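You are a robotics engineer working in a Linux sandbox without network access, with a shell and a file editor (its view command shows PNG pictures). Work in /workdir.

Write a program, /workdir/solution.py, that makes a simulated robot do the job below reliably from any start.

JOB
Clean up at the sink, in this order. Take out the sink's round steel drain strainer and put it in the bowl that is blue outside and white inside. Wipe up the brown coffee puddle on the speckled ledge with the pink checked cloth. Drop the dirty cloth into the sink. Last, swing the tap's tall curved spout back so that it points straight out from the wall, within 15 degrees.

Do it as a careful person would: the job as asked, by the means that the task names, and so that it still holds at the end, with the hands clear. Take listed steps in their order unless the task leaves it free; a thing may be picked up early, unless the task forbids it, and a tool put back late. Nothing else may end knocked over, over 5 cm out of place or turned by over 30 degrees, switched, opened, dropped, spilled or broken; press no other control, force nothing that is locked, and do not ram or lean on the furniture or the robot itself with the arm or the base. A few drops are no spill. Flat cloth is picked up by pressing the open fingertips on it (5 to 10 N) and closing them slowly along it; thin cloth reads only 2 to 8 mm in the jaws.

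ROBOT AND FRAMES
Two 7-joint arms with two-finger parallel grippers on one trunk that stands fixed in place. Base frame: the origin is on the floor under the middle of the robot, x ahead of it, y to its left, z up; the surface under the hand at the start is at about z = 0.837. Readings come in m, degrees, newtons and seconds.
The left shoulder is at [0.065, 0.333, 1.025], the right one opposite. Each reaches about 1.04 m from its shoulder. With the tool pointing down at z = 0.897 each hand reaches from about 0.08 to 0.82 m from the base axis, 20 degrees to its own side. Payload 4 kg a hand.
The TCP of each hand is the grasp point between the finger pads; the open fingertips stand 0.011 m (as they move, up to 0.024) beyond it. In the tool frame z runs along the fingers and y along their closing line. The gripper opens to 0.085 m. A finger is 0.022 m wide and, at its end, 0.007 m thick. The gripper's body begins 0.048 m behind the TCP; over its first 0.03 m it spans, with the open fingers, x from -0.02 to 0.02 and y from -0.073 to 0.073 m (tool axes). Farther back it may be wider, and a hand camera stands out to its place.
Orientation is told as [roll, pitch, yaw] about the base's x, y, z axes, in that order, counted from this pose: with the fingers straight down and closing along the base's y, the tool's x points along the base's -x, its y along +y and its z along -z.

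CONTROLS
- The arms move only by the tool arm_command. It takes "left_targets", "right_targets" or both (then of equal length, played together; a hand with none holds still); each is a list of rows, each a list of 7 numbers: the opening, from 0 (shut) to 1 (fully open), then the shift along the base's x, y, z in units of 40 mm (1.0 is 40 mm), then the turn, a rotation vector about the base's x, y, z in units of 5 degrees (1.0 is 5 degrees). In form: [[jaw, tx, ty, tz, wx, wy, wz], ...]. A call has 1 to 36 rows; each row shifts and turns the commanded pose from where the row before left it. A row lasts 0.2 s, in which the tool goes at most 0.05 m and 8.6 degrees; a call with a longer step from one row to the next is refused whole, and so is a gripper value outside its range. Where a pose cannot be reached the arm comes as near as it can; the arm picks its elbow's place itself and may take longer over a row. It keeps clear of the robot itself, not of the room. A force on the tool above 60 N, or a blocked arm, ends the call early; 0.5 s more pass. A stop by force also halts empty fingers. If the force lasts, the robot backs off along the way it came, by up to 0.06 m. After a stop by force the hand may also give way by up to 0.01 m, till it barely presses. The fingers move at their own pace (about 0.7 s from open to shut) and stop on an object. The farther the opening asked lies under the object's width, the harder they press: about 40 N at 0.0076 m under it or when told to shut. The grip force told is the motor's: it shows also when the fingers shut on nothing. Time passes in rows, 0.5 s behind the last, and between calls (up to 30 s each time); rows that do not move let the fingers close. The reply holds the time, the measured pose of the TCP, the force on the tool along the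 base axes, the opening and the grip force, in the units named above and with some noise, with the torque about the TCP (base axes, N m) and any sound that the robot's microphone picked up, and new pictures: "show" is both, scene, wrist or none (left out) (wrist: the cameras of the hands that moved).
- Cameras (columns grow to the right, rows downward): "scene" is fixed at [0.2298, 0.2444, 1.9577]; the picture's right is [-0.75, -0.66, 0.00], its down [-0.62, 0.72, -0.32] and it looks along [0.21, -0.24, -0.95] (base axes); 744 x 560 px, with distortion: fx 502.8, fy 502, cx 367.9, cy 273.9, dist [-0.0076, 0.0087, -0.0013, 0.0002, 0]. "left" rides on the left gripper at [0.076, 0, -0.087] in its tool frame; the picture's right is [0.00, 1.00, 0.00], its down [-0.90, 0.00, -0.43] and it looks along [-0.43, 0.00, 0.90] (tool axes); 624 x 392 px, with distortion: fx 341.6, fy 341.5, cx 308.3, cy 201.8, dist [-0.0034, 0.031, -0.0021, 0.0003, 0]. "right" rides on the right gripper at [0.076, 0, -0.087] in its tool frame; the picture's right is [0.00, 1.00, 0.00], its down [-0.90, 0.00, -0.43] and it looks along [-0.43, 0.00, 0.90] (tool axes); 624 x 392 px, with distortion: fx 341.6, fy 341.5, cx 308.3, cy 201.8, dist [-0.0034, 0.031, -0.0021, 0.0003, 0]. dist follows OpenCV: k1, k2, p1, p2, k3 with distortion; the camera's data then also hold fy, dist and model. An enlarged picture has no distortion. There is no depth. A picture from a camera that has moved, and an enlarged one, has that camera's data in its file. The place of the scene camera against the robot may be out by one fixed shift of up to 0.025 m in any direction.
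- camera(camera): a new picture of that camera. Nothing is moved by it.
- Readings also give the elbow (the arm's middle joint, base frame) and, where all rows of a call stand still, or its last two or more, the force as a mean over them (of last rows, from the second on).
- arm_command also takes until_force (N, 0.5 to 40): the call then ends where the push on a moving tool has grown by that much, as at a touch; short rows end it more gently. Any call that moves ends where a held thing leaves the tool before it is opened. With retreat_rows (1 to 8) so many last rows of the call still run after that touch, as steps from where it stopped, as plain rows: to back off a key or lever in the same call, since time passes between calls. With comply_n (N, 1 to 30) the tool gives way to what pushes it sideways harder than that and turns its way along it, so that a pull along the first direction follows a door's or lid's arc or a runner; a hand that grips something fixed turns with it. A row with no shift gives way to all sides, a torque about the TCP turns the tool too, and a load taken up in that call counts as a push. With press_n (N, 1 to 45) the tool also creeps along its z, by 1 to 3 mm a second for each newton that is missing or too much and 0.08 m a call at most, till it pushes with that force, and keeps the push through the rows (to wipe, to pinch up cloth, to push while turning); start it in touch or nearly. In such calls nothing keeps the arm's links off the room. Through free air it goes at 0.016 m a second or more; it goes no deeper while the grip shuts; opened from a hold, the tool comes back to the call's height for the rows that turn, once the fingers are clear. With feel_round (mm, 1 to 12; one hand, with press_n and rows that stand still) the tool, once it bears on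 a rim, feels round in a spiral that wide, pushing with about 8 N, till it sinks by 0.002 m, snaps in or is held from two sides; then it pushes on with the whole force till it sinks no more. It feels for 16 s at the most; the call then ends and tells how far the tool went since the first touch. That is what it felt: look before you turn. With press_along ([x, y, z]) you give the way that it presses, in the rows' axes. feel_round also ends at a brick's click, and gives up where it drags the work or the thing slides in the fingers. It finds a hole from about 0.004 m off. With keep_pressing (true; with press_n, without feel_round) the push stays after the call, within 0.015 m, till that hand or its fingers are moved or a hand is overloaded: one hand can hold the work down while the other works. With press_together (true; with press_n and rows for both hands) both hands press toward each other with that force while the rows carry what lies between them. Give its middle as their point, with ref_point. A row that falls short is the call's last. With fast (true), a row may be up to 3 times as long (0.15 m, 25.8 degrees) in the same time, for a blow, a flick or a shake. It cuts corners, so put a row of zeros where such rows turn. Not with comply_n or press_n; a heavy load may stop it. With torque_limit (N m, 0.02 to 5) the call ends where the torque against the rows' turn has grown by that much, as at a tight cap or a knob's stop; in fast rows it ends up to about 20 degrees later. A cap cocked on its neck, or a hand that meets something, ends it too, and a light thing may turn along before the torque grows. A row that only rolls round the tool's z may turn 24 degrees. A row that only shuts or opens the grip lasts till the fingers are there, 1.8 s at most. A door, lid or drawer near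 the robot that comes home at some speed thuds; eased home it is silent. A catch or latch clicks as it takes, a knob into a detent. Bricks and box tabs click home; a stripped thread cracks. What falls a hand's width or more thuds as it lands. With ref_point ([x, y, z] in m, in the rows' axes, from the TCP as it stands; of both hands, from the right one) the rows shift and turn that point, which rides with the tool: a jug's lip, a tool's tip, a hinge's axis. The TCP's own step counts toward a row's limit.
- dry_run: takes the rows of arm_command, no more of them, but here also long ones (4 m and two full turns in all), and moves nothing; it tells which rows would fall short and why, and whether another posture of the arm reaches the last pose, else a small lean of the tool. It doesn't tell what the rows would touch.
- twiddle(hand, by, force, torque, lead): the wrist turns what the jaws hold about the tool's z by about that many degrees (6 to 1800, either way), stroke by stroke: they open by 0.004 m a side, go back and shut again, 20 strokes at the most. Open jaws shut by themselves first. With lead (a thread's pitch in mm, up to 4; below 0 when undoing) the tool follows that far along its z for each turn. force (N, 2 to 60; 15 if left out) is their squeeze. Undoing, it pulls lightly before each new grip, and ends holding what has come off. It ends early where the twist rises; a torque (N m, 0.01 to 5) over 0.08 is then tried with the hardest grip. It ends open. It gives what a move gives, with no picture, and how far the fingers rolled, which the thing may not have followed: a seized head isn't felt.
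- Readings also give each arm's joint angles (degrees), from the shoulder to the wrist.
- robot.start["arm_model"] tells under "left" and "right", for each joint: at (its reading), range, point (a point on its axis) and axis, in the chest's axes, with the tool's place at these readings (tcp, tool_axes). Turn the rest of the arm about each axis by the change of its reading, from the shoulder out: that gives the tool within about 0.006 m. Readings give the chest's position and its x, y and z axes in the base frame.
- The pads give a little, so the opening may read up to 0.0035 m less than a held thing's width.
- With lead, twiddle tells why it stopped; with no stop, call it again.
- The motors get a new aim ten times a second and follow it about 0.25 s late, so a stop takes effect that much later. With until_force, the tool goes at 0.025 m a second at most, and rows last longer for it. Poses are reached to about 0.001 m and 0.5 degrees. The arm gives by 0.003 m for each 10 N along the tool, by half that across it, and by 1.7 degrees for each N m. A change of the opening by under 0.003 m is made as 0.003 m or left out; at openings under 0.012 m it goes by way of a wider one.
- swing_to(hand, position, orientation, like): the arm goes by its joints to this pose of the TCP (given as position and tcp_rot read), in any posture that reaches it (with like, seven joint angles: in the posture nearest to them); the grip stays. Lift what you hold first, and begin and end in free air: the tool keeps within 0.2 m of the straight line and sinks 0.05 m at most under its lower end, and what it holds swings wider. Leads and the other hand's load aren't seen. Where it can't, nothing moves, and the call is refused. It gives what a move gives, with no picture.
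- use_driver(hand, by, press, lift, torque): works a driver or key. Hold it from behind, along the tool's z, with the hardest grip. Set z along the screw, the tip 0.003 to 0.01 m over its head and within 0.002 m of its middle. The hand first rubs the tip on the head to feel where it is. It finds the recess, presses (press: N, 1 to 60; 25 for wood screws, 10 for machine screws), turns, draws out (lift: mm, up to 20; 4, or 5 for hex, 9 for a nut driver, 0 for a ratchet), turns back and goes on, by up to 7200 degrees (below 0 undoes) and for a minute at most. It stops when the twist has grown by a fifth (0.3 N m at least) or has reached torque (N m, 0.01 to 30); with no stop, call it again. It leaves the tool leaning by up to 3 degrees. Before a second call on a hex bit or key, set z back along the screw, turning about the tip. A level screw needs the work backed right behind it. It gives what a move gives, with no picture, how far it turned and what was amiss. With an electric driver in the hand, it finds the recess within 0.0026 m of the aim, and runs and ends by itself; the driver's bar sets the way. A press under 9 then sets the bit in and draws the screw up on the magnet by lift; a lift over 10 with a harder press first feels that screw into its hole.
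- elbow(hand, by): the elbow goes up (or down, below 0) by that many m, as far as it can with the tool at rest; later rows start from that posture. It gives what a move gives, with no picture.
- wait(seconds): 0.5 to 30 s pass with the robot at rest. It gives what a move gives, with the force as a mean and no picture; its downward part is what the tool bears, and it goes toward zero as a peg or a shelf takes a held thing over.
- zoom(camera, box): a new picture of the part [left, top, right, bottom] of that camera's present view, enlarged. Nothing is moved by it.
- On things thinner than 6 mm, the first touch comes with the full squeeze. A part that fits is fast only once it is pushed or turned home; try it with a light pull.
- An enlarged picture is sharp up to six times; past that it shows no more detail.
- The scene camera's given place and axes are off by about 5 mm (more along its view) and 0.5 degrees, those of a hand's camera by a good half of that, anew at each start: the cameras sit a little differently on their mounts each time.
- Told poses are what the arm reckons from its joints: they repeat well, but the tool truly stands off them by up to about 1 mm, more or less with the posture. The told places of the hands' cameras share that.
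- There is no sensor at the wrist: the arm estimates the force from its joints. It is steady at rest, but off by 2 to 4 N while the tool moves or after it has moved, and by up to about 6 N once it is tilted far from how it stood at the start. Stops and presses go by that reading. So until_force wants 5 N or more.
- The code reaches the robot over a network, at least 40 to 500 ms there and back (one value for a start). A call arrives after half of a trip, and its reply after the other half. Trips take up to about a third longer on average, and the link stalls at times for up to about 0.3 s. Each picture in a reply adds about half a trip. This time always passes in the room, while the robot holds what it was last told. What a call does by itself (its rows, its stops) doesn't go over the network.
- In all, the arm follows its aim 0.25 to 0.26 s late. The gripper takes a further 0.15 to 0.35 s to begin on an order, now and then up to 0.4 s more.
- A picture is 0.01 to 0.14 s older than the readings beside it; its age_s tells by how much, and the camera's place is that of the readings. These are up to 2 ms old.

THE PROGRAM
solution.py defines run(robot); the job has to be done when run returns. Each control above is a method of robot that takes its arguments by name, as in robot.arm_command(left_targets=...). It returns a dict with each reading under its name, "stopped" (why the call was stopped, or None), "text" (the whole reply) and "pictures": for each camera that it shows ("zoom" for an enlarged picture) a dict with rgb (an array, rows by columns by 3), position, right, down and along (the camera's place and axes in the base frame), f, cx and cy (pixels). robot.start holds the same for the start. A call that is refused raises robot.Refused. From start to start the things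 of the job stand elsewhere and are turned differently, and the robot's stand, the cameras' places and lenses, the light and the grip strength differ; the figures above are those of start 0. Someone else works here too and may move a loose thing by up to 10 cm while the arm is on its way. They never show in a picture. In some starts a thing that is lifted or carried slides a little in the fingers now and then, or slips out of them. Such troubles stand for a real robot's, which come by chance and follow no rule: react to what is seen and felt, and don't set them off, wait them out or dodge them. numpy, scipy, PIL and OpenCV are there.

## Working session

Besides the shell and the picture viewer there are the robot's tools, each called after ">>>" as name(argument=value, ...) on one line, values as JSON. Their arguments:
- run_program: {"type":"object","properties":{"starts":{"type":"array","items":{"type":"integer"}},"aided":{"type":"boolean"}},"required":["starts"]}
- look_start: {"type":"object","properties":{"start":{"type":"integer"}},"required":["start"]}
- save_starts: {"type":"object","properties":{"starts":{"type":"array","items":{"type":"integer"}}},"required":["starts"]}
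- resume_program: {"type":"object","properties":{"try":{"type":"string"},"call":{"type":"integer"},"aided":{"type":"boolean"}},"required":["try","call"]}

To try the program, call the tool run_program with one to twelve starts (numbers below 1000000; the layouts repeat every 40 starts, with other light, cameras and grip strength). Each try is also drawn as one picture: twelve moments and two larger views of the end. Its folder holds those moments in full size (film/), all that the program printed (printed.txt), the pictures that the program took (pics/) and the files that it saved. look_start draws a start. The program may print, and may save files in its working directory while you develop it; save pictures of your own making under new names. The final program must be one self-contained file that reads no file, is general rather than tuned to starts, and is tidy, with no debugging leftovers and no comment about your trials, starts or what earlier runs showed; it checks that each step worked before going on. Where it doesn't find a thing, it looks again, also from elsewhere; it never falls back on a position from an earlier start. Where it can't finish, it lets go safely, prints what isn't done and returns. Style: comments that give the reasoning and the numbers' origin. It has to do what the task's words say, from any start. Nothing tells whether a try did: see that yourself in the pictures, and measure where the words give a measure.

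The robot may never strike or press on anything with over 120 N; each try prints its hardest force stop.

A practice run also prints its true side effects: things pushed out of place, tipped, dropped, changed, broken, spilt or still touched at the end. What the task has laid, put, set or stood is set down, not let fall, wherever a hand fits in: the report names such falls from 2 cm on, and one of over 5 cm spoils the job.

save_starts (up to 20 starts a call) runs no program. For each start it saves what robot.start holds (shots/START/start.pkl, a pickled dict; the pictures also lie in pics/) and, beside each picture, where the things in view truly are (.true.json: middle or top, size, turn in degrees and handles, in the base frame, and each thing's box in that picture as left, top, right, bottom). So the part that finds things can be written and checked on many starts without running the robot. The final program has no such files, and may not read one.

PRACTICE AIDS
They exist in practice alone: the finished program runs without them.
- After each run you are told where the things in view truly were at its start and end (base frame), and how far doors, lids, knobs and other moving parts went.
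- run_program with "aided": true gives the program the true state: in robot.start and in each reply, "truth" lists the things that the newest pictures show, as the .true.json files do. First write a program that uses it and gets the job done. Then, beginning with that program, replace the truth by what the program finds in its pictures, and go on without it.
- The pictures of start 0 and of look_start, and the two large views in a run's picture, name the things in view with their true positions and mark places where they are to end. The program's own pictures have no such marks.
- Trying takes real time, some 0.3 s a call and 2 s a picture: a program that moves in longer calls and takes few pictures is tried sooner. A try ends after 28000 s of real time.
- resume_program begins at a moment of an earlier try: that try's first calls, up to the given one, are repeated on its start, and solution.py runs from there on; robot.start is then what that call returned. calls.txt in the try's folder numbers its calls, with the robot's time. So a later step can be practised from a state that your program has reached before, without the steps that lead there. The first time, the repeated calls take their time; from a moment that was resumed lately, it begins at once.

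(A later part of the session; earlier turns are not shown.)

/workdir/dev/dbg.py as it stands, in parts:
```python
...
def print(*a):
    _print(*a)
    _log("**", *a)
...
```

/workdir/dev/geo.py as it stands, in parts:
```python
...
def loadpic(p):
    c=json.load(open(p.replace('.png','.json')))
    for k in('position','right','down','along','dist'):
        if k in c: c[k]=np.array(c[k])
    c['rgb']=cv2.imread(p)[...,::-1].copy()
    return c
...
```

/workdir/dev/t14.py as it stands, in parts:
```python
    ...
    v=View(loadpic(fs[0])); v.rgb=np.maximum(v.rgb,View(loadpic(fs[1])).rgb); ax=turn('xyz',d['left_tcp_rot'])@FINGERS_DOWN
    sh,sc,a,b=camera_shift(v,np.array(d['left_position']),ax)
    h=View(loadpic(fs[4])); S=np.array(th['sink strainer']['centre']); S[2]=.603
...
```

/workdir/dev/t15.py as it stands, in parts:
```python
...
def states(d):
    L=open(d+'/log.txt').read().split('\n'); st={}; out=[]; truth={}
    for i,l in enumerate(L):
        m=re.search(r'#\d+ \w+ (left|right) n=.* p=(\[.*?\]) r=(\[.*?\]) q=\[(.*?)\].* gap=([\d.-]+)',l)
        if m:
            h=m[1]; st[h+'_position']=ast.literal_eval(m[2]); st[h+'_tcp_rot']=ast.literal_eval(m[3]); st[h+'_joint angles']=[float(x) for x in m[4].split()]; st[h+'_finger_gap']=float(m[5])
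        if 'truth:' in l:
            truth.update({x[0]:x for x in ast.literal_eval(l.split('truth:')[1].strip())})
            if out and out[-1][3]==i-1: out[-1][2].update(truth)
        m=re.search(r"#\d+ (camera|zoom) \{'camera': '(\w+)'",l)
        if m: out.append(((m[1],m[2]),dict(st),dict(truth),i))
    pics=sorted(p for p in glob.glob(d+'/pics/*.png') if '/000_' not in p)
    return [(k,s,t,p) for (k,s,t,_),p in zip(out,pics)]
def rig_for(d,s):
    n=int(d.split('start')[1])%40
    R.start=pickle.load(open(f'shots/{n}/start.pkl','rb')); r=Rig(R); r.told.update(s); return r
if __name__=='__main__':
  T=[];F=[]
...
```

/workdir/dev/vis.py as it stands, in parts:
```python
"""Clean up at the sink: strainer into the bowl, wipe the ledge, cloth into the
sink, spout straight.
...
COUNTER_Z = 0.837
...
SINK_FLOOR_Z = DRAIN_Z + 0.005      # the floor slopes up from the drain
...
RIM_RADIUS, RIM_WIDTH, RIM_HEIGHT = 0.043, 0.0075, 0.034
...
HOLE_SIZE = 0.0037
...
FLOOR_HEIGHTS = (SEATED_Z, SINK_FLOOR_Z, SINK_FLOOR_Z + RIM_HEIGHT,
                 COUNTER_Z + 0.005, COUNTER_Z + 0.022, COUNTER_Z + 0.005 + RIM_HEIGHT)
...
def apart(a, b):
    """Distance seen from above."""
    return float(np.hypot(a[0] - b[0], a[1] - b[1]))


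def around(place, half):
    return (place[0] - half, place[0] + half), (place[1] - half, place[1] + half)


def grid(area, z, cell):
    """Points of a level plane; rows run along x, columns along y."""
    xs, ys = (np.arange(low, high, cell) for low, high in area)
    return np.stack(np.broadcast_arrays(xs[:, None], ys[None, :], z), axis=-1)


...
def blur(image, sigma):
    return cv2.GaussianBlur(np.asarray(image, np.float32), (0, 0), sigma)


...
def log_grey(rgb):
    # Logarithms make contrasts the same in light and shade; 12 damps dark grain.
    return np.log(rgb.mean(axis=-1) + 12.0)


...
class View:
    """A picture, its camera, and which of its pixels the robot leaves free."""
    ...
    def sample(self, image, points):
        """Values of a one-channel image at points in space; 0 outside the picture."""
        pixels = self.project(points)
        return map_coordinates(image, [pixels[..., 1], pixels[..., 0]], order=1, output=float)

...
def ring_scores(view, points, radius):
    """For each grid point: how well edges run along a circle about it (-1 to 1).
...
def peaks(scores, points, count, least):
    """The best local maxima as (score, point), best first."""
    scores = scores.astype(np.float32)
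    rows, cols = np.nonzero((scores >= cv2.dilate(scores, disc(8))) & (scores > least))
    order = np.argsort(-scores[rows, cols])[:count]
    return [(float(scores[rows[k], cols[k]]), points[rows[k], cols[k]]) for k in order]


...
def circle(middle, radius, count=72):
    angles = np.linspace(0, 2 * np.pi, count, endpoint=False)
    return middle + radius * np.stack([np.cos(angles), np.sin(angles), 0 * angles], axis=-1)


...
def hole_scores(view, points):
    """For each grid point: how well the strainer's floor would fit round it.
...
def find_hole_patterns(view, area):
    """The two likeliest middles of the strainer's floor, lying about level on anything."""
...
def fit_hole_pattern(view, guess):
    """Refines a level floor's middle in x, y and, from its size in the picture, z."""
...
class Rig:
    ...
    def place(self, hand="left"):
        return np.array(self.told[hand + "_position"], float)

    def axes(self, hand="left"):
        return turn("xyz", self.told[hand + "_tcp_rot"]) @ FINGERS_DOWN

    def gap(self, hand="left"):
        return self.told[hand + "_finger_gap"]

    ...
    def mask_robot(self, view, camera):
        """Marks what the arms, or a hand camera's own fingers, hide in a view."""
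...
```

```bash
cd /workdir && cat > dev/t21.py <<'E'
# rim-ring scores for level strainers over all left pictures of runs 013/014/015(56)
import sys,time; sys.path.insert(0,'dev')
from t15 import *
np.set_printoptions(suppress=True,precision=3)
def pics(d):
    """(path, state, truth) for the program's left pictures, matched by camera position"""
    L=open(d+'/log.txt').read().split('\n'); st={}; truth={}; seq=[]
    for l in L:
        m=re.search(r'#\d+ \w+ (left|right) n=.* p=(\[.*?\]) r=(\[.*?\]) q=\[(.*?)\].* gap=([\d.-]+)',l)
        if m:
            h=m[1]; st[h+'_position']=ast.literal_eval(m[2]); st[h+'_tcp_rot']=ast.literal_eval(m[3]); st[h+'_joint angles']=[float(x) for x in m[4].split()]; st[h+'_finger_gap']=float(m[5])
        if 'truth:' in l: truth.update({x[0]:x for x in ast.literal_eval(l.split('truth:')[1].strip())})
        m=re.search(r"#\d+ (camera|zoom) \{'camera': '(\w+)'",l)
        if m: seq.append((m[1],m[2],dict(st),dict(truth)))
        if '** DROP' in l: seq+= [('probe','scene',None,None),('probe','left',None,None)]
    ps=sorted(p for p in glob.glob(d+'/pics/*.png') if '/000_' not in p)
    assert len(ps)==len(seq),(d,len(ps),len(seq))
    return [(p,k,s,t) for p,(k,c,s,t) in zip(ps,seq) if c=='left' and k!='probe']
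def all_pics(pat='runs/01[34]_start*'):
    seen=set()
    for d in sorted(glob.glob(pat)):
        try: P=pics(d)
        except AssertionError as e: print('skip',e); continue
        for p,k,s,t in P:
            if 'strainer' not in t: continue
            key=(d,k,tuple(np.round(s['left_position'],2)),tuple(t['strainer'][1]),tuple(loadpic(p)['rgb'].shape))
            if key in seen: continue
            seen.add(key)
            r=rig_for(d,s); yield p,k,r,r.mask_robot(View(loadpic(p)),'left'),t
if __name__=='__main__':
  for p,k,r,v,t in all_pics():
    if k!='camera' or r.gap()<.02: continue
    _,c,tilt,_=t['strainer']; c=np.array(c)
    out=[]
    for z in (SINK_FLOOR_Z+RIM_HEIGHT+.002, COUNTER_Z+.003+RIM_HEIGHT):
        pts=grid(around(v.origin,.25),z,.001)
        if v.origin[2]-z<.1: continue
        sc=np.minimum(ring_scores(v,pts,RIM_RADIUS),ring_scores(v,pts,RIM_RADIUS-RIM_WIDTH))
        for s_,pl in peaks(sc,pts,2,.3): out.append(f"{'T' if apart(pl,c)<.006 and abs(pl[2]-c[2]-.017)<.012 else 'f'}{s_:.2f}@{pl[2]:.2f} d={apart(pl,c)*1000:.0f}")
    infl=v.sample(v.free,c[None])[0]>.5
    if out or (infl and tilt<10 and c[2]>.65): print(p[5:].replace('_start','/').replace('pics/','')[:-9],'hz%.2f'%r.place()[2],c,tilt,out)
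E
python3 dev/t21.py 2>&1 | cut -c1-150 | tail -120
```

```text
013/45/009 hz0.98 [0.793 0.201 0.62 ] 0 ['f0.89@0.68 d=10', 'f0.34@0.68 d=167', 'f0.37@0.87 d=202', 'f0.36@0.87 d=88']
013/45/013 hz0.70 [0.793 0.201 0.62 ] 0 ['f0.88@0.68 d=8']
013/45/025 hz0.97 [0.884 0.114 0.662] 2 ['f0.88@0.68 d=133', 'T0.86@0.68 d=4', 'f0.44@0.87 d=266', 'f0.37@0.87 d=177']
013/45/029 hz0.97 [0.88  0.113 0.662] 2 ['f0.87@0.68 d=131', 'T0.84@0.68 d=5', 'f0.46@0.87 d=261', 'f0.37@0.87 d=173']
013/45/034 hz1.09 [0.874 0.113 0.662] 2 ['f0.31@0.68 d=518', 'f0.32@0.87 d=513']
013/45/037 hz0.97 [0.874 0.113 0.662] 2 ['f0.87@0.68 d=126', 'T0.83@0.68 d=5', 'f0.46@0.87 d=254', 'f0.37@0.87 d=166']
013/45/042 hz1.09 [0.874 0.113 0.662] 2 ['f0.74@0.68 d=129', 'f0.74@0.68 d=120', 'f0.34@0.87 d=237', 'f0.33@0.87 d=146']
013/45/051 hz1.09 [0.874 0.113 0.662] 2 ['f0.35@0.87 d=850']
013/45/054 hz1.09 [0.874 0.113 0.662] 2 ['f0.31@0.68 d=775', 'f0.31@0.68 d=784', 'f0.37@0.87 d=702', 'f0.34@0.87 d=846']
013/45/058 hz0.98 [0.874 0.113 0.662] 2 ['f0.87@0.68 d=125', 'T0.83@0.68 d=5', 'f0.44@0.87 d=257', 'f0.38@0.87 d=168']
013/46/005 hz1.15 [0.793 0.251 0.62 ] 0 ['f0.35@0.68 d=287', 'f0.33@0.68 d=303', 'f0.38@0.87 d=288', 'f0.37@0.87 d=281']
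013/46/007 hz1.09 [0.793 0.251 0.62 ] 0 ['f0.89@0.68 d=13', 'f0.83@0.68 d=8', 'f0.43@0.87 d=218', 'f0.42@0.87 d=199']
013/46/009 hz0.97 [0.793 0.251 0.62 ] 0 ['f0.90@0.68 d=13', 'f0.35@0.68 d=172', 'f0.39@0.87 d=93']
013/46/013 hz0.70 [0.793 0.251 0.62 ] 0 ['f0.88@0.68 d=7']
013/46/026 hz0.98 [0.783 0.249 0.658] 164 ['f0.72@0.68 d=7', 'f0.71@0.68 d=6', 'f0.40@0.87 d=82']
013/46/029 hz0.74 [0.783 0.249 0.658] 164 ['f0.79@0.68 d=12']
013/46/038 hz0.97 [0.783 0.249 0.658] 164 ['f0.71@0.68 d=7', 'f0.70@0.68 d=6', 'f0.40@0.87 d=83']
013/47/005 hz1.15 [0.793 0.201 0.62 ] 0 ['f0.33@0.68 d=311', 'f0.30@0.68 d=331', 'f0.42@0.87 d=288', 'f0.30@0.87 d=281']
013/47/007 hz1.09 [0.793 0.201 0.62 ] 0 ['f0.89@0.68 d=11', 'f0.37@0.68 d=176', 'f0.37@0.87 d=211', 'f0.34@0.87 d=251']
013/47/009 hz0.98 [0.793 0.201 0.62 ] 0 ['f0.89@0.68 d=10', 'f0.33@0.68 d=300', 'f0.37@0.87 d=88', 'f0.34@0.87 d=205']
013/47/013 hz0.70 [0.793 0.201 0.62 ] 0 ['f0.83@0.68 d=7']
013/47/025 hz0.98 [0.793 0.202 0.62 ] 0 ['f0.89@0.68 d=12', 'f0.33@0.68 d=302', 'f0.36@0.87 d=88', 'f0.34@0.87 d=205']
013/47/029 hz0.70 [0.793 0.202 0.62 ] 0 ['f0.88@0.68 d=7']
013/47/041 hz0.97 [0.79  0.193 0.646] 46 ['f0.77@0.68 d=6', 'f0.66@0.68 d=23', 'f0.35@0.87 d=83', 'f0.34@0.87 d=198']
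013/47/045 hz0.97 [0.79  0.193 0.646] 46 ['f0.78@0.68 d=5', 'f0.34@0.68 d=159', 'f0.35@0.87 d=81', 'f0.33@0.87 d=199']
013/47/050 hz1.09 [0.79  0.193 0.646] 46 ['f0.43@0.68 d=243', 'f0.38@0.68 d=272', 'f0.39@0.87 d=285', 'f0.35@0.87 d=291']
013/47/058 hz1.09 [0.79  0.193 0.646] 46 ['f0.67@0.68 d=20', 'f0.38@0.87 d=504', 'f0.38@0.87 d=498']
013/47/062 hz1.09 [0.79  0.193 0.646] 46 ['f0.43@0.68 d=223', 'f0.37@0.68 d=202', 'f0.42@0.87 d=253', 'f0.31@0.87 d=302']
013/47/067 hz1.09 [0.79  0.193 0.646] 46 ['f0.35@0.87 d=828']
013/47/070 hz1.09 [0.79  0.193 0.646] 46 ['f0.38@0.87 d=822']
013/47/102 hz0.97 [0.79  0.193 0.646] 46 ['f0.79@0.68 d=5', 'f0.67@0.68 d=18', 'f0.35@0.87 d=199', 'f0.34@0.87 d=82']
014/48/005 hz1.15 [0.843 0.251 0.62 ] 0 ['f0.30@0.87 d=413']
014/48/007 hz1.09 [0.843 0.251 0.62 ] 0 ['f0.88@0.68 d=10', 'f0.37@0.68 d=170', 'f0.38@0.87 d=104', 'f0.32@0.87 d=38']
014/48/009 hz0.97 [0.843 0.251 0.62 ] 0 ['f0.88@0.68 d=12', 'f0.85@0.68 d=12', 'f0.42@0.87 d=94']
014/48/013 hz0.71 [0.843 0.251 0.62 ] 0 ['f0.83@0.68 d=9']
014/48/027 hz0.98 [0.944 0.19  0.662] 2 ['f0.85@0.68 d=128', 'T0.84@0.68 d=3', 'f0.41@0.87 d=183', 'f0.32@0.87 d=102']
014/48/032 hz0.97 [0.944 0.19  0.662] 2 ['T0.85@0.68 d=3', 'f0.85@0.68 d=128', 'f0.42@0.87 d=182', 'f0.33@0.87 d=102']
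014/48/038 hz1.09 [0.944 0.19  0.662] 2 ['f0.33@0.87 d=386', 'f0.33@0.87 d=534']
014/48/046 hz1.09 [0.944 0.19  0.662] 2 ['f0.30@0.68 d=371', 'f0.30@0.68 d=382', 'f0.36@0.87 d=230', 'f0.31@0.87 d=212']
014/48/049 hz1.09 [0.944 0.19  0.662] 2 ['f0.32@0.68 d=491', 'f0.37@0.87 d=535', 'f0.33@0.87 d=387']
014/48/051 hz1.09 [0.944 0.19  0.662] 2 ['f0.43@0.87 d=560', 'f0.42@0.87 d=949']
014/48/054 hz1.09 [0.944 0.19  0.662] 2 ['f0.33@0.68 d=827', 'f0.38@0.87 d=948']
014/48/153 hz0.97 [0.944 0.19  0.662] 2 ['f0.84@0.68 d=129', 'T0.84@0.68 d=3', 'f0.42@0.87 d=184', 'f0.33@0.87 d=101']
014/49/005 hz1.15 [0.793 0.251 0.62 ] 0 ['f0.34@0.68 d=284', 'f0.33@0.68 d=301', 'f0.38@0.87 d=287', 'f0.37@0.87 d=280']
014/49/007 hz1.09 [0.793 0.251 0.62 ] 0 ['f0.85@0.68 d=7', 'f0.38@0.68 d=168', 'f0.37@0.87 d=239', 'f0.34@0.87 d=104']
014/49/009 hz0.97 [0.793 0.251 0.62 ] 0 ['f0.89@0.68 d=12', 'f0.35@0.68 d=166', 'f0.41@0.87 d=91', 'f0.32@0.87 d=187']
014/49/013 hz0.71 [0.793 0.251 0.62 ] 0 ['f0.87@0.68 d=11']
014/49/026 hz0.97 [0.744 0.25  0.66 ] 2 ['T0.66@0.68 d=4', 'f0.45@0.68 d=31', 'f0.37@0.87 d=55']
014/49/030 hz0.74 [0.744 0.25  0.66 ] 2 ['f0.57@0.68 d=55', 'T0.53@0.68 d=5']
014/49/043 hz0.98 [0.787 0.258 0.647] 54 ['f0.74@0.68 d=3', 'f0.54@0.68 d=18', 'f0.42@0.87 d=90', 'f0.32@0.87 d=189']
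014/49/064 hz1.09 [0.475 0.245 0.861] 172 ['f0.37@0.68 d=77', 'f0.46@0.87 d=12', 'f0.40@0.87 d=106']
014/49/067 hz0.98 [0.475 0.245 0.861] 172 ['f0.32@0.68 d=87', 'f0.31@0.68 d=253', 'f0.40@0.87 d=7', 'f0.39@0.87 d=163']
014/49/084 hz1.00 [ 0.409 -0.281  0.873] 178 ['f0.37@0.68 d=23', 'f0.37@0.68 d=32', 'f0.60@0.87 d=3', 'f0.59@0.87 d=10']
014/50/005 hz1.15 [0.793 0.251 0.62 ] 0 ['f0.34@0.68 d=277', 'f0.32@0.68 d=288', 'f0.37@0.87 d=285', 'f0.34@0.87 d=533']
014/50/007 hz1.09 [0.793 0.251 0.62 ] 0 ['f0.88@0.68 d=7', 'f0.85@0.68 d=10', 'f0.37@0.87 d=235', 'f0.35@0.87 d=34']
014/50/010 hz0.97 [0.793 0.251 0.62 ] 0 ['f0.89@0.68 d=9', 'f0.33@0.68 d=164', 'f0.40@0.87 d=91']
014/50/014 hz0.71 [0.793 0.251 0.62 ] 0 ['f0.85@0.68 d=9']
014/50/028 hz0.97 [0.874 0.278 0.661] 2 ['f0.86@0.68 d=89', 'T0.82@0.68 d=4', 'f0.41@0.87 d=174']
014/50/032 hz0.98 [0.874 0.278 0.661] 2 ['f0.85@0.68 d=89', 'T0.81@0.68 d=5', 'f0.41@0.87 d=175']
014/50/036 hz1.09 [0.874 0.278 0.661] 2 ['f0.37@0.87 d=381', 'f0.35@0.87 d=503']
014/50/042 hz1.09 [0.874 0.278 0.661] 2 ['f0.56@0.68 d=113', 'f0.55@0.68 d=112', 'f0.31@0.87 d=314']
014/50/045 hz1.09 [0.874 0.278 0.661] 2 ['f0.34@0.68 d=292', 'f0.31@0.68 d=310', 'f0.51@0.87 d=340']
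014/50/048 hz1.09 [0.874 0.278 0.661] 2 ['f0.36@0.87 d=942']
014/50/050 hz1.09 [0.874 0.278 0.661] 2 ['f0.31@0.68 d=809', 'f0.33@0.87 d=937']
014/50/071 hz1.09 [0.874 0.278 0.661] 2 ['f0.33@0.87 d=938']
014/51/007 hz1.09 [0.843 0.301 0.62 ] 0 ['f0.85@0.68 d=10', 'f0.84@0.68 d=7', 'f0.38@0.87 d=250', 'f0.38@0.87 d=253']
014/51/010 hz0.98 [0.843 0.301 0.62 ] 0 ['f0.89@0.68 d=10', 'f0.34@0.68 d=170', 'f0.41@0.87 d=95', 'f0.35@0.87 d=193']
014/51/013 hz0.71 [0.843 0.301 0.62 ] 0 ['f0.82@0.68 d=13']
014/51/028 hz0.98 [0.867 0.252 0.66 ] 178 ['f0.58@0.68 d=62', 'f0.38@0.68 d=6', 'f0.44@0.87 d=103', 'f0.35@0.87 d=179']
014/51/032 hz0.78 [0.867 0.252 0.66 ] 178 ['f0.45@0.68 d=36', 'f0.42@0.68 d=44']
014/51/046 hz0.98 [0.778 0.198 0.661] 2 ['f0.86@0.68 d=114', 'T0.80@0.68 d=5', 'f0.46@0.87 d=61', 'f0.42@0.87 d=53']
014/51/050 hz0.97 [0.778 0.198 0.661] 2 ['f0.86@0.68 d=113', 'f0.79@0.68 d=6', 'f0.44@0.87 d=62', 'f0.43@0.87 d=52']
014/51/054 hz1.09 [0.778 0.198 0.661] 2 ['f0.31@0.87 d=373']
014/51/060 hz1.09 [0.778 0.198 0.661] 2 ['f0.54@0.68 d=14', 'f0.33@0.68 d=607', 'f0.39@0.87 d=494', 'f0.32@0.87 d=127']
014/51/063 hz1.09 [0.778 0.198 0.661] 2 ['f0.44@0.87 d=502', 'f0.40@0.87 d=198']
014/51/065 hz1.09 [0.778 0.198 0.661] 2 ['f0.39@0.87 d=820']
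014/51/068 hz1.09 [0.778 0.198 0.661] 2 ['f0.38@0.68 d=688', 'f0.34@0.87 d=818']
014/51/071 hz0.97 [0.778 0.198 0.661] 2 ['f0.86@0.68 d=113', 'T0.81@0.68 d=5', 'f0.48@0.87 d=62', 'f0.43@0.87 d=54']
014/51/098 hz0.97 [0.778 0.198 0.661] 2 ['f0.86@0.68 d=113', 'f0.79@0.68 d=6', 'f0.46@0.87 d=61', 'f0.43@0.87 d=52']
014/51/108 hz1.09 [0.778 0.198 0.661] 2 ['f0.35@0.68 d=689', 'f0.36@0.87 d=818']
014/51/141 hz1.09 [0.778 0.198 0.661] 2 ['f0.42@0.87 d=503', 'f0.39@0.87 d=198']
014/52/005 hz1.15 [0.793 0.301 0.62 ] 0 ['f0.34@0.87 d=290', 'f0.33@0.87 d=546']
014/52/007 hz1.09 [0.793 0.301 0.62 ] 0 ['f0.85@0.68 d=7', 'f0.45@0.68 d=169', 'f0.37@0.87 d=243', 'f0.36@0.87 d=31']
014/52/009 hz0.97 [0.793 0.301 0.62 ] 0 ['f0.88@0.68 d=10', 'f0.35@0.68 d=168', 'f0.41@0.87 d=93', 'f0.36@0.87 d=189']
014/52/013 hz0.71 [0.793 0.301 0.62 ] 0 ['f0.85@0.68 d=10']
014/52/027 hz0.97 [0.721 0.305 0.66 ] 2 ['T0.68@0.68 d=2', 'f0.61@0.68 d=74', 'f0.40@0.87 d=54', 'f0.37@0.87 d=154']
014/52/031 hz0.74 [0.721 0.305 0.66 ] 2 ['f0.72@0.68 d=79', 'T0.67@0.68 d=2']
014/52/045 hz0.97 [0.728 0.41  0.661] 2 ['f0.84@0.68 d=127', 'T0.73@0.68 d=2', 'f0.40@0.87 d=158', 'f0.40@0.87 d=43']
014/52/052 hz1.09 [0.728 0.41  0.661] 2 ['f0.38@0.87 d=296', 'f0.31@0.87 d=274']
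014/52/058 hz0.75 [0.728 0.41  0.661] 2 ['f0.89@0.68 d=112', 'T0.75@0.68 d=1']
014/52/075 hz1.00 [ 0.367 -0.051  0.863] 0 ['f0.42@0.68 d=17', 'f0.37@0.68 d=48', 'T0.78@0.87 d=1']
014/53/005 hz1.15 [0.793 0.301 0.62 ] 0 ['f0.31@0.68 d=294', 'f0.30@0.68 d=284', 'f0.38@0.87 d=291', 'f0.33@0.87 d=410']
014/53/007 hz1.09 [0.793 0.301 0.62 ] 0 ['f0.85@0.68 d=9', 'f0.84@0.68 d=13', 'f0.39@0.87 d=247', 'f0.38@0.87 d=245']
014/53/009 hz0.97 [0.793 0.301 0.62 ] 0 ['f0.87@0.68 d=11', 'f0.35@0.68 d=168', 'f0.40@0.87 d=93', 'f0.35@0.87 d=189']
014/53/013 hz0.71 [0.793 0.301 0.62 ] 0 ['f0.88@0.68 d=8']
014/53/026 hz0.98 [0.743 0.315 0.66 ] 2 ['T0.61@0.68 d=2', 'f0.42@0.68 d=41', 'f0.43@0.87 d=69', 'f0.36@0.87 d=172']
014/53/030 hz0.75 [0.743 0.315 0.66 ] 2 ['T0.64@0.68 d=3', 'f0.58@0.68 d=57']
014/53/043 hz0.98 [0.8   0.301 0.646] 36 ['f0.82@0.68 d=7', 'f0.80@0.68 d=11', 'f0.41@0.87 d=100', 'f0.35@0.87 d=194']
014/53/047 hz0.72 [0.8   0.301 0.646] 36 ['f0.90@0.68 d=4']
014/54/005 hz1.15 [0.793 0.201 0.62 ] 0 ['f0.44@0.87 d=290', 'f0.41@0.87 d=451']
014/54/007 hz1.09 [0.793 0.201 0.62 ] 0 ['f0.87@0.68 d=13', 'f0.84@0.68 d=16', 'f0.39@0.87 d=109', 'f0.38@0.87 d=247']
014/54/010 hz0.98 [0.793 0.201 0.62 ] 0 ['f0.88@0.68 d=16', 'f0.34@0.68 d=169', 'f0.42@0.87 d=96', 'f0.31@0.87 d=206']
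014/54/013 hz0.71 [0.793 0.201 0.62 ] 0 ['f0.85@0.68 d=5']
014/54/028 hz0.98 [0.785 0.203 0.646] 49 ['f0.73@0.68 d=6', 'f0.72@0.68 d=15', 'f0.43@0.87 d=90']
014/54/042 hz0.97 [0.803 0.154 0.66 ] 1 ['f0.80@0.68 d=7', 'f0.51@0.68 d=58', 'f0.44@0.87 d=101', 'f0.31@0.87 d=66']
014/54/046 hz0.74 [0.803 0.154 0.66 ] 1 ['f0.64@0.68 d=11', 'f0.41@0.68 d=34']
014/54/065 hz1.00 [0.37  0.008 0.863] 0 ['f0.41@0.68 d=14', 'f0.40@0.68 d=21', 'T0.83@0.87 d=3', 'f0.40@0.87 d=186']
014/55/005 hz1.15 [0.793 0.251 0.62 ] 0 ['f0.35@0.68 d=300', 'f0.35@0.68 d=283', 'f0.39@0.87 d=521', 'f0.36@0.87 d=286']
014/55/007 hz1.09 [0.793 0.251 0.62 ] 0 ['f0.89@0.68 d=7', 'f0.37@0.68 d=169', 'f0.38@0.87 d=99', 'f0.36@0.87 d=235']
014/55/009 hz0.97 [0.793 0.251 0.62 ] 0 ['f0.90@0.68 d=9', 'f0.34@0.68 d=167', 'f0.41@0.87 d=91']
014/55/013 hz0.71 [0.793 0.251 0.62 ] 0 ['f0.86@0.68 d=10']
014/55/045 hz0.97 [0.895 0.266 0.679] 73 ['f0.87@0.68 d=112', 'f0.56@0.68 d=9', 'f0.40@0.87 d=190']
014/55/049 hz0.98 [0.896 0.259 0.679] 73 ['f0.87@0.68 d=109', 'f0.62@0.68 d=6', 'f0.41@0.87 d=190', 'f0.30@0.87 d=194']
014/55/052 hz1.09 [0.894 0.273 0.679] 73 ['f0.40@0.87 d=396', 'f0.37@0.87 d=390']
014/55/055 hz0.97 [0.894 0.273 0.679] 73 ['f0.87@0.68 d=112', 'f0.58@0.68 d=7', 'f0.41@0.87 d=192', 'f0.31@0.87 d=188']
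014/55/058 hz1.09 [0.894 0.273 0.679] 73 ['f0.65@0.68 d=132', 'f0.34@0.87 d=173', 'f0.32@0.87 d=235']
014/55/061 hz1.09 [0.894 0.273 0.679] 73 ['f0.35@0.68 d=310', 'f0.31@0.68 d=670', 'f0.49@0.87 d=360']
014/55/063 hz1.09 [0.894 0.273 0.679] 73 ['f0.37@0.87 d=956']
014/55/067 hz1.09 [0.894 0.273 0.679] 73 ['f0.30@0.68 d=826', 'f0.37@0.87 d=951']
014/55/076 hz0.98 [0.894 0.273 0.679] 73 ['f0.86@0.68 d=112', 'f0.57@0.68 d=7', 'f0.42@0.87 d=192', 'f0.31@0.87 d=188']
```

```bash
cd /workdir && cat > dev/t22.py <<'E'
import sys,time; sys.path.insert(0,'dev')
from t21 import *
import vis
data=[]
for p,k,r,v,t in list(all_pics('runs/01[34]_start*')):
    if k!='zoom' or r.gap()<.02: continue
    data.append((p,v,t['strainer']))
def variant(floor_,norm):
    def hc(rgb,hp):
        steel = cv2.medianBlur(rgb.astype(np.uint8), int(2 * hp) | 1)
        odd = np.abs(blur(log_grey(rgb), 0.15 * hp) - log_grey(steel))
        spots = blur(odd, 0.2 * hp) - blur(odd, 0.6 * hp)
        return spots / (np.sqrt(blur(spots * spots, norm * hp)) + floor_)
    return hc
for fl,norm in((.01,1.5),(.004,1.5),(.002,1.5),(.004,1.0),(.004,.7)):
    vis.hole_contrast=variant(fl,norm); T=[];F=[];X=[]
    for p,v,(_,c,tilt,_) in data:
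        c=np.array(c); z=c[2]
        near=v.origin+v.axes[2]*0; h,w=v.free.shape
        d=((np.array([w/2,h/2])-v.centre)/v.focal)@v.axes[:2]+v.axes[2]
        zz=z if abs(v.origin[2]-z)<.5 else .64
        near=v.origin+d*(zz-v.origin[2])/d[2]
        fits=[vis.fit_hole_pattern(v,g) for g in vis.find_hole_patterns(v,around(near,.07))]
        s,f=max(fits,key=lambda x:x[0],default=(0,np.zeros(3)))
        tag=p[5:].replace('_start','/').replace('pics/','')[:-9]
        inview=v.sample(v.free,circle(c,.02)).mean()>.8
        if inview and (tilt<21 or tilt>160): T.append((round(s,2),tag,tilt,int(apart(f,c)*1000)))
        elif inview: X.append((round(s,2),tilt))
        else: F.append((round(s,2),tag))
    print(fl,norm,len(T),len(F),'\n T',sorted(T)[:7],'\n F',sorted(F)[::-1][:3],'\n X',sorted(X)[::-1][:6])
E
python3 dev/t22.py 2>&1 | cut -c1-330
```

```text
0.01 1.5 54 45 
 T [(np.float64(0.42), '014/48/028', 2, 5), (np.float64(0.43), '014/48/033', 2, 5), (np.float64(0.43), '014/48/154', 2, 5), (np.float64(0.53), '014/52/032', 2, 0), (np.float64(0.54), '014/54/043', 1, 6), (np.float64(0.57), '014/52/028', 2, 1), (np.float64(0.62), '014/52/059', 2, 0)] 
 F [(np.float64(0.4), '013/40/045'), (0, '014/55/144'), (0, '014/55/077')] 
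 X [(np.float64(0.65), 36), (np.float64(0.31), 46), (0, 65), (0, 65), (0, 65), (0, 65)]
0.004 1.5 54 45 
 T [(np.float64(0.47), '014/48/028', 2, 6), (np.float64(0.48), '014/48/033', 2, 5), (np.float64(0.48), '014/48/154', 2, 5), (np.float64(0.57), '014/52/032', 2, 0), (np.float64(0.57), '014/54/043', 1, 6), (np.float64(0.63), '014/52/028', 2, 1), (np.float64(0.67), '014/52/059', 2, 0)] 
 F [(np.float64(0.43), '013/40/045'), (np.float64(0.36), '014/48/136'), (np.float64(0.35), '014/55/144')] 
 X [(np.float64(0.67), 36), (np.float64(0.41), 46), (np.float64(0.3), 65), (np.float64(0.3), 46), (np.float64(0.27), 54), (0, 65)]
0.002 1.5 54 45 
 T [(np.float64(0.49), '014/48/028', 2, 6), (np.float64(0.5), '014/48/033', 2, 5), (np.float64(0.5), '014/48/154', 2, 5), (np.float64(0.58), '014/54/043', 1, 6), (np.float64(0.59), '014/52/032', 2, 0), (np.float64(0.65), '014/52/028', 2, 1), (np.float64(0.69), '014/52/059', 2, 0)] 
 F [(np.float64(0.43), '013/40/045'), (np.float64(0.38), '014/48/136'), (np.float64(0.36), '014/55/144')] 
 X [(np.float64(0.68), 36), (np.float64(0.42), 46), (np.float64(0.31), 65), (np.float64(0.31), 46), (np.float64(0.3), 54), (np.float64(0.28), 54)]
0.004 1.0 54 45 
 T [(np.float64(0.53), '014/48/028', 2, 5), (np.float64(0.54), '014/48/033', 2, 5), (np.float64(0.54), '014/48/154', 2, 5), (np.float64(0.57), '014/52/032', 2, 0), (np.float64(0.58), '014/54/043', 1, 6), (np.float64(0.66), '014/52/059', 2, 0), (np.float64(0.68), '014/52/028', 2, 1)] 
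 F [(np.float64(0.44), '013/40/045'), (np.float64(0.34), '014/48/136'), (np.float64(0.31), '014/55/144')] 
 X [(np.float64(0.63), 36), (np.float64(0.31), 46), (0, 65), (0, 65), (0, 65), (0, 65)]
0.004 0.7 54 45 
 T [(np.float64(0.53), '014/48/028', 2, 5), (np.float64(0.53), '014/52/032', 2, 0), (np.float64(0.54), '014/48/033', 2, 5), (np.float64(0.54), '014/48/154', 2, 5), (np.float64(0.56), '014/54/043', 1, 6), (np.float64(0.63), '014/52/059', 2, 0), (np.float64(0.66), '014/53/031', 2, 0)] 
 F [(np.float64(0.43), '013/40/045'), (np.float64(0.32), '014/48/136'), (np.float64(0.3), '014/51/072')] 
 X [(np.float64(0.58), 36), (np.float64(0.3), 46), (0, 65), (0, 65), (0, 65), (0, 65)]
```

```bash
cd /workdir && cat > dev/t23.py <<'E'
import sys; sys.path.insert(0,'dev')
from t15 import *
rows=[]
for p,dep in (('014_start48/pics/028',.42),('014_start52/pics/032',.2),('014_start54/pics/043',.4),('013_start40/pics/045',.43)):
    v=View(loadpic(f'runs/{p}_zoom.png')); hp=HOLE_SIZE*v.focal[0]/dep
    rgb=v.rgb
    steel = cv2.medianBlur(rgb.astype(np.uint8), int(2 * hp) | 1)
    odd = np.abs(blur(log_grey(rgb), 0.15 * hp) - log_grey(steel))
    spots = blur(odd, 0.2 * hp) - blur(odd, 0.6 * hp)
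    a=spots/(np.sqrt(blur(spots*spots,1.0*hp))+.004)
    print(p,rgb.shape,hp)
    im=np.hstack([rgb[...,::-1],np.dstack([np.clip(odd*1500,0,255)]*3),np.dstack([np.clip(100+a*60,0,255)]*3)])
    rows.append(cv2.resize(im,(1500,int(1500*im.shape[0]/im.shape[1]))))
cv2.imwrite('dev/a.jpg',np.vstack(rows))
E
python3 dev/t23.py
```

```text
014_start48/pics/028 (388, 624, 3) 10.74057142857143
014_start52/pics/032 (388, 624, 3) 11.3627
014_start54/pics/043 (388, 624, 3) 11.389524999999999
013_start40/pics/045 (388, 624, 3) 11.119790697674418[ WARN:0@0.766] global loadsave.cpp:1063 imwrite_ Unsupported depth image for selected encoder is fallbacked to CV_8U.
```

View /workdir/dev/a.jpg

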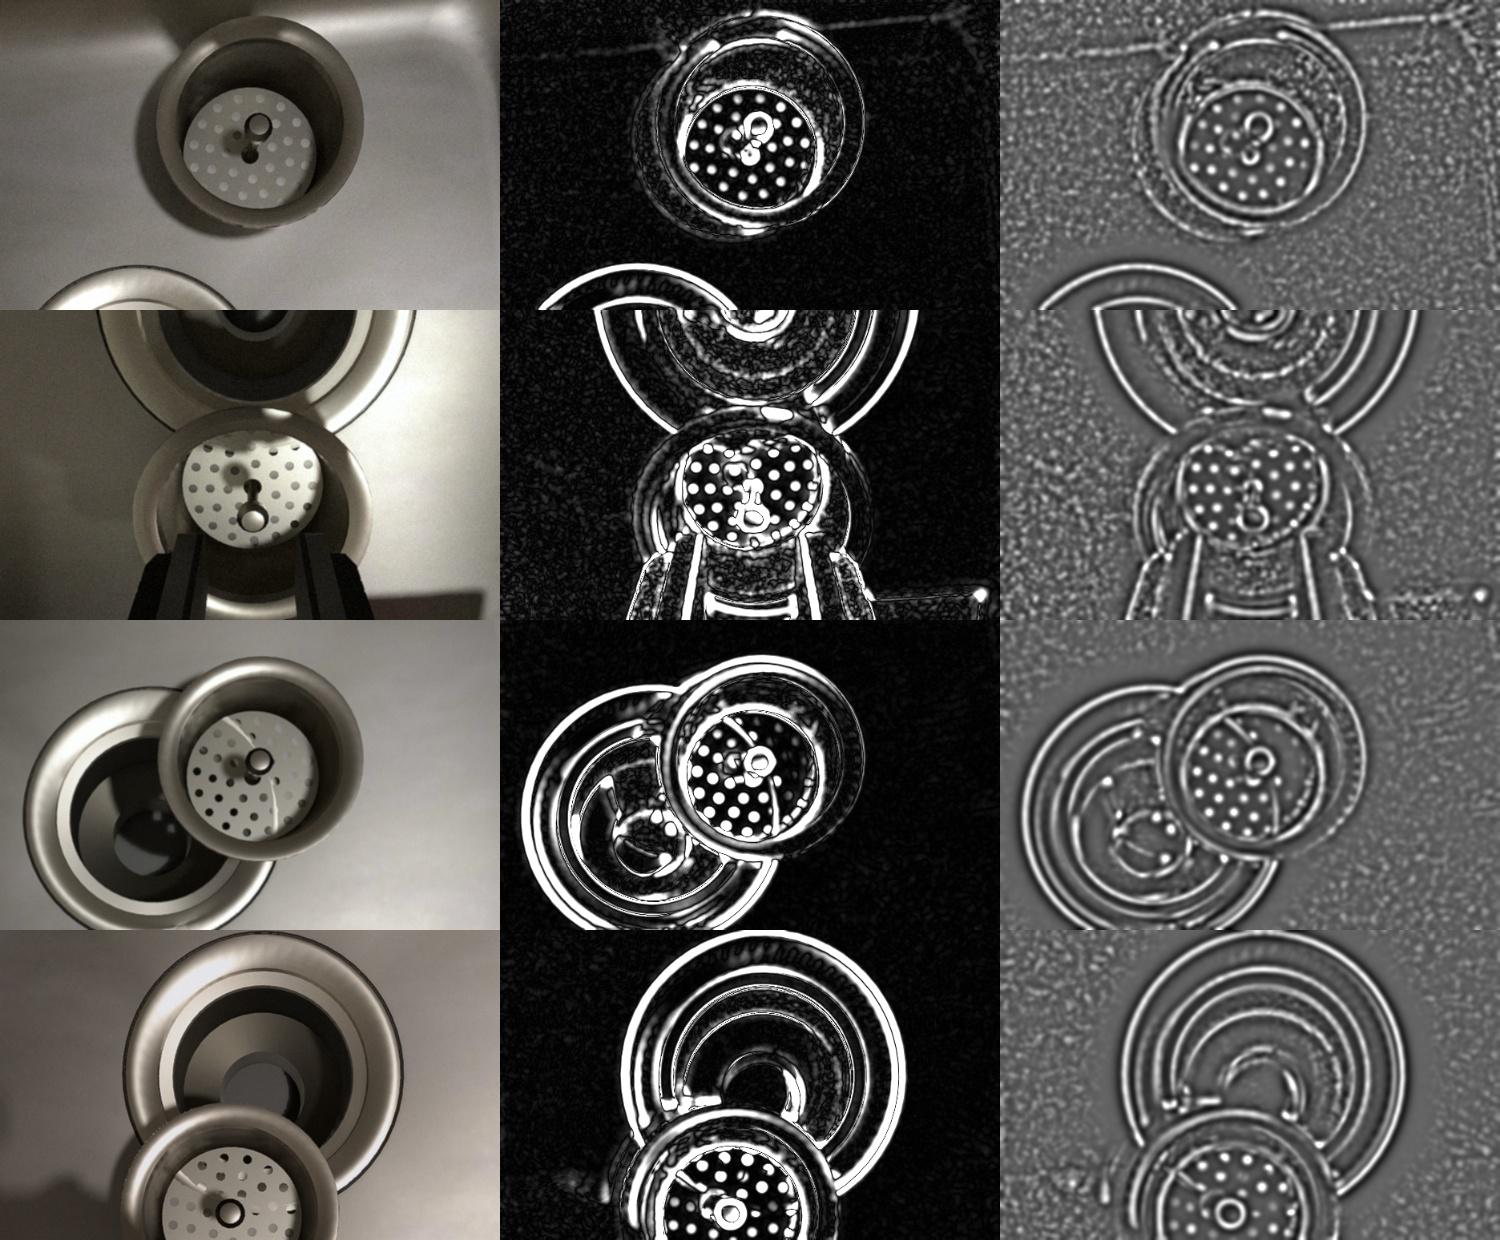

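```bash
cd /workdir && cat > dev/t22.py <<'E'
import sys,time; sys.path.insert(0,'dev')
from t21 import *
import vis
data=[]; wide=[]
for p,k,r,v,t in list(all_pics('runs/01[34]_start*')):
    if r.gap()<.02: continue
    (data if k=='zoom' else wide).append((p,v,t['strainer']))
def old(floor_,norm):
    def hc(rgb,hp):
        steel = cv2.medianBlur(rgb.astype(np.uint8), int(2 * hp) | 1)
        odd = np.abs(blur(log_grey(rgb), 0.15 * hp) - log_grey(steel))
        spots = blur(odd, 0.2 * hp) - blur(odd, 0.6 * hp)
        return spots / (np.sqrt(blur(spots * spots, norm * hp)) + floor_)
    return hc
def doh(sg,k):
    def hc(rgb,hp):
        s=sg*hp
        gx,gy=np.gradient(blur(log_grey(rgb),s))
        (xx,xy),(_,yy)=np.gradient(gx),np.gradient(gy)
        b=s*s*np.maximum(np.abs(xx+yy)/2-np.hypot((xx-yy)/2,xy),0)
        return 3*blur(b/(b+k),.1*hp)
    return hc
V={'old':old(.004,1.0),'d.3/.005':doh(.3,.005),'d.3/.01':doh(.3,.01),'d.36/.005':doh(.36,.005),'d.25/.005':doh(.25,.005)}
for name,f in V.items():
    vis.hole_contrast=f; T=[];F=[];X=[];E=[]
    for p,v,(_,c,tilt,_) in data:
        c=np.array(c); z=c[2]; h,w=v.free.shape
        d=((np.array([w/2,h/2])-v.centre)/v.focal)@v.axes[:2]+v.axes[2]
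        near=v.origin+d*(z-v.origin[2])/d[2]
        fits=[vis.fit_hole_pattern(v,g) for g in vis.find_hole_patterns(v,around(near,.07))]
        s,f=max(fits,key=lambda x:x[0],default=(0,np.zeros(3))); s=round(float(s),2)
        tag=p[5:].replace('_start','/').replace('pics/','')[:-9]
        share=v.sample(v.free,circle(c,.02)).mean()
        if share>.8 and (tilt<21 or tilt>160):
            T.append((s,tag,tilt)); 
            if tilt<3: E.append(f-(c-[0,0,.0175]))
        elif share>.8: X.append((s,tilt))
        elif share<.05: F.append((s,tag))
    E=np.array(E)*1000
    W=[];WF=[]
    for p,v,(_,c,tilt,_) in wide[::2]:
        c=np.array(c)
        if v.sample(v.free,circle(c,.02)).mean()>.8 and (tilt<21 or tilt>160) and apart(c,v.origin)<.23 and c[2]>.63:
            fz=c[2]+(.0175 if tilt>90 else -.0175)
            pts=grid(around(v.origin,.25),min(FLOOR_HEIGHTS,key=lambda z:abs(z-fz)),.0008); sc=vis.hole_scores(v,pts); m=np.linalg.norm((pts-c)[...,:2],axis=-1)<.015
            W.append((round(float(sc[m].max()),2),round(float(sc[~m].max()),2)))
    print(name,'\n T',sorted(T)[:6],'\n F',sorted(F)[::-1][:3],'X',sorted(X)[::-1][:4],'err',E.mean(0).round(1),E.std(0).round(1),'\n wide',sorted(W)[:9])
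E
python3 dev/t22.py 2>&1 | cut -c1-250
```

```text
old 
 T [(0.53, '014/48/028', 2), (0.54, '014/48/033', 2), (0.54, '014/48/154', 2), (0.57, '014/52/032', 2), (0.58, '014/54/043', 1), (0.66, '014/52/059', 2)] 
 F [(0.34, '014/48/136'), (0.31, '014/55/144'), (0.3, '013/41/035')] X [(0.63, 36), (0.31, 46), (0.0, 65), (0.0, 65)] err [-0.1  1.2  4.6] [2.1 2.3 3.5] 
 wide [(0.17, 0.2), (0.18, 0.19), (0.26, 0.2), (0.34, 0.21), (0.38, 0.23), (0.45, 0.24), (0.46, 0.24), (0.48, 0.24), (0.49, 0.24)]
d.3/.005 
 T [(0.0, '014/48/014', 0), (0.0, '014/52/032', 2), (0.36, '014/52/059', 2), (0.42, '014/49/014', 0), (0.42, '014/54/043', 1), (0.43, '014/52/076', 0)] 
 F [(0.0, '014/55/144'), (0.0, '014/55/077'), (0.0, '014/55/064')] X [(0.0, 65), (0.0, 65), (0.0, 65), (0.0, 65)] err [-38.4 -12.4 -24.9] [168.9  60.5 135.4] 
 wide [(0.15, 0.19), (0.17, 0.18), (0.23, 0.21), (0.28, 0.2), (0.29, 0.19), (0.29, 0.19), (0.3, 0.16), (0.3, 0.19), (0.3, 0.19)]
d.3/.01 
 T [(0.0, '014/52/032', 2), (0.0, '014/52/059', 2), (0.4, '014/54/043', 1), (0.41, '014/52/028', 2), (0.43, '014/48/014', 0), (0.43, '014/49/014', 0)] 
 F [(0.0, '014/55/144'), (0.0, '014/55/077'), (0.0, '014/55/064')] X [(0.0, 65), (0.0, 65), (0.0, 65), (0.0, 65)] err [-35.7 -16.2 -25.4] [156.   78.2 139.9] 
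 wide [(0.12, 0.16), (0.13, 0.14), (0.21, 0.16), (0.24, 0.15), (0.24, 0.17), (0.25, 0.16), (0.28, 0.19), (0.29, 0.16), (0.29, 0.17)]
d.36/.005 
 T [(0.26, '014/52/032', 2), (0.34, '014/52/059', 2), (0.41, '014/54/043', 1), (0.42, '014/49/031', 2), (0.43, '014/52/028', 2), (0.46, '014/49/027', 2)] 
 F [(0.0, '014/55/144'), (0.0, '014/55/077'), (0.0, '014/55/064')] X [(0.0, 65), (0.0, 65), (0.0, 65), (0.0, 65)] err [0.1 0.6 3.7] [2.7 4.4 8.4] 
 wide [(0.19, 0.22), (0.2, 0.2), (0.22, 0.24), (0.24, 0.26), (0.25, 0.22), (0.28, 0.21), (0.28, 0.24), (0.29, 0.23), (0.3, 0.23)]
d.25/.005 
 T [(0.0, '014/48/014', 0), (0.0, '014/52/032', 2), (0.0, '014/52/059', 2), (0.38, '014/49/014', 0), (0.4, '014/50/015', 0), (0.4, '014/52/014', 0)] 
 F [(0.0, '014/55/144'), (0.0, '014/55/077'), (0.0, '014/55/064')] X [(0.0, 65), (0.0, 65), (0.0, 65), (0.0, 65)] err [-56.2 -22.4 -40. ] [199.5  86.1 165.7] 
 wide [(0.16, 0.16), (0.16, 0.18), (0.23, 0.18), (0.24, 0.18), (0.26, 0.16), (0.26, 0.18), (0.27, 0.17), (0.27, 0.2), (0.29, 0.14)]
```

```bash
cd /workdir && python3 - <<'E'
s=open('dev/t22.py').read()
a=s.index('def doh'); b=s.index('for name,f in V.items')
s=s[:a]+'''def sat(k,fl,norm,pw=1):
    def hc(rgb,hp):
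        grey=blur(log_grey(rgb), 0.15 * hp)
        steel = cv2.medianBlur(rgb.astype(np.uint8), int(2 * hp) | 1)
        odd = np.abs(grey - log_grey(steel))
        odd=odd/(odd+k)
        spots = blur(odd, 0.2 * hp) - blur(odd, 0.6 * hp)
        return spots / (np.sqrt(blur(spots * spots, norm * hp)) + fl)
    return hc
V={'s.05/.03/1':sat(.05,.03,1.0),'s.1/.02/1':sat(.1,.02,1.),'s.1/.02/1.5':sat(.1,.02,1.5),'s.2/.015/1':sat(.2,.015,1.0)}
'''+s[b:]
open('dev/t22.py','w').write(s)
E
python3 dev/t22.py 2>&1 | cut -c1-250
```

```text
s.05/.03/1 
 T [(0.46, '014/52/032', 2), (0.54, '014/52/059', 2), (0.56, '014/49/031', 2), (0.57, '014/48/028', 2), (0.57, '014/48/033', 2), (0.57, '014/50/015', 0)] 
 F [(0.28, '013/40/094'), (0.0, '014/55/144'), (0.0, '014/55/077')] X [(0.51, 36), (0.3, 46), (0.26, 54), (0.0, 65)] err [ 0.7  1.1 -2. ] [2.  2.2 5.6] 
 wide [(0.22, 0.21), (0.24, 0.22), (0.29, 0.22), (0.31, 0.2), (0.36, 0.22), (0.39, 0.25), (0.43, 0.24), (0.43, 0.24), (0.44, 0.22)]
s.1/.02/1 
 T [(0.51, '014/52/032', 2), (0.59, '014/48/028', 2), (0.59, '014/52/059', 2), (0.59, '014/54/043', 1), (0.6, '014/48/033', 2), (0.6, '014/48/154', 2)] 
 F [(0.32, '014/48/136'), (0.3, '013/43/036'), (0.29, '014/55/144')] X [(0.56, 36), (0.33, 46), (0.3, 46), (0.29, 65)] err [ 0.5  1.1 -0.2] [1.9 2.2 4.5] 
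 wide [(0.22, 0.21), (0.23, 0.21), (0.3, 0.22), (0.33, 0.21), (0.38, 0.24), (0.45, 0.25), (0.46, 0.24), (0.46, 0.24), (0.47, 0.24)]
s.1/.02/1.5 
 T [(0.52, '014/52/032', 2), (0.59, '014/48/028', 2), (0.59, '014/54/043', 1), (0.6, '014/48/033', 2), (0.61, '014/48/154', 2), (0.61, '014/52/059', 2)] 
 F [(0.33, '014/48/136'), (0.3, '014/55/144'), (0.3, '014/55/050')] X [(0.58, 36), (0.34, 46), (0.3, 65), (0.3, 46)] err [0.4 1.2 0.3] [2.  2.2 4.2] 
 wide [(0.2, 0.22), (0.21, 0.22), (0.29, 0.23), (0.33, 0.21), (0.4, 0.25), (0.45, 0.25), (0.46, 0.25), (0.46, 0.25), (0.47, 0.24)]
s.2/.015/1 
 T [(0.53, '014/52/032', 2), (0.58, '014/48/028', 2), (0.58, '014/54/043', 1), (0.59, '014/48/033', 2), (0.59, '014/48/154', 2), (0.62, '014/52/059', 2)] 
 F [(0.32, '014/48/136'), (0.29, '014/55/144'), (0.29, '014/55/050')] X [(0.59, 36), (0.34, 46), (0.29, 46), (0.27, 54)] err [0.2 1.2 1.9] [1.9 2.2 3.6] 
 wide [(0.2, 0.2), (0.21, 0.2), (0.28, 0.21), (0.33, 0.21), (0.38, 0.23), (0.45, 0.23), (0.46, 0.23), (0.47, 0.24), (0.48, 0.25)]
```

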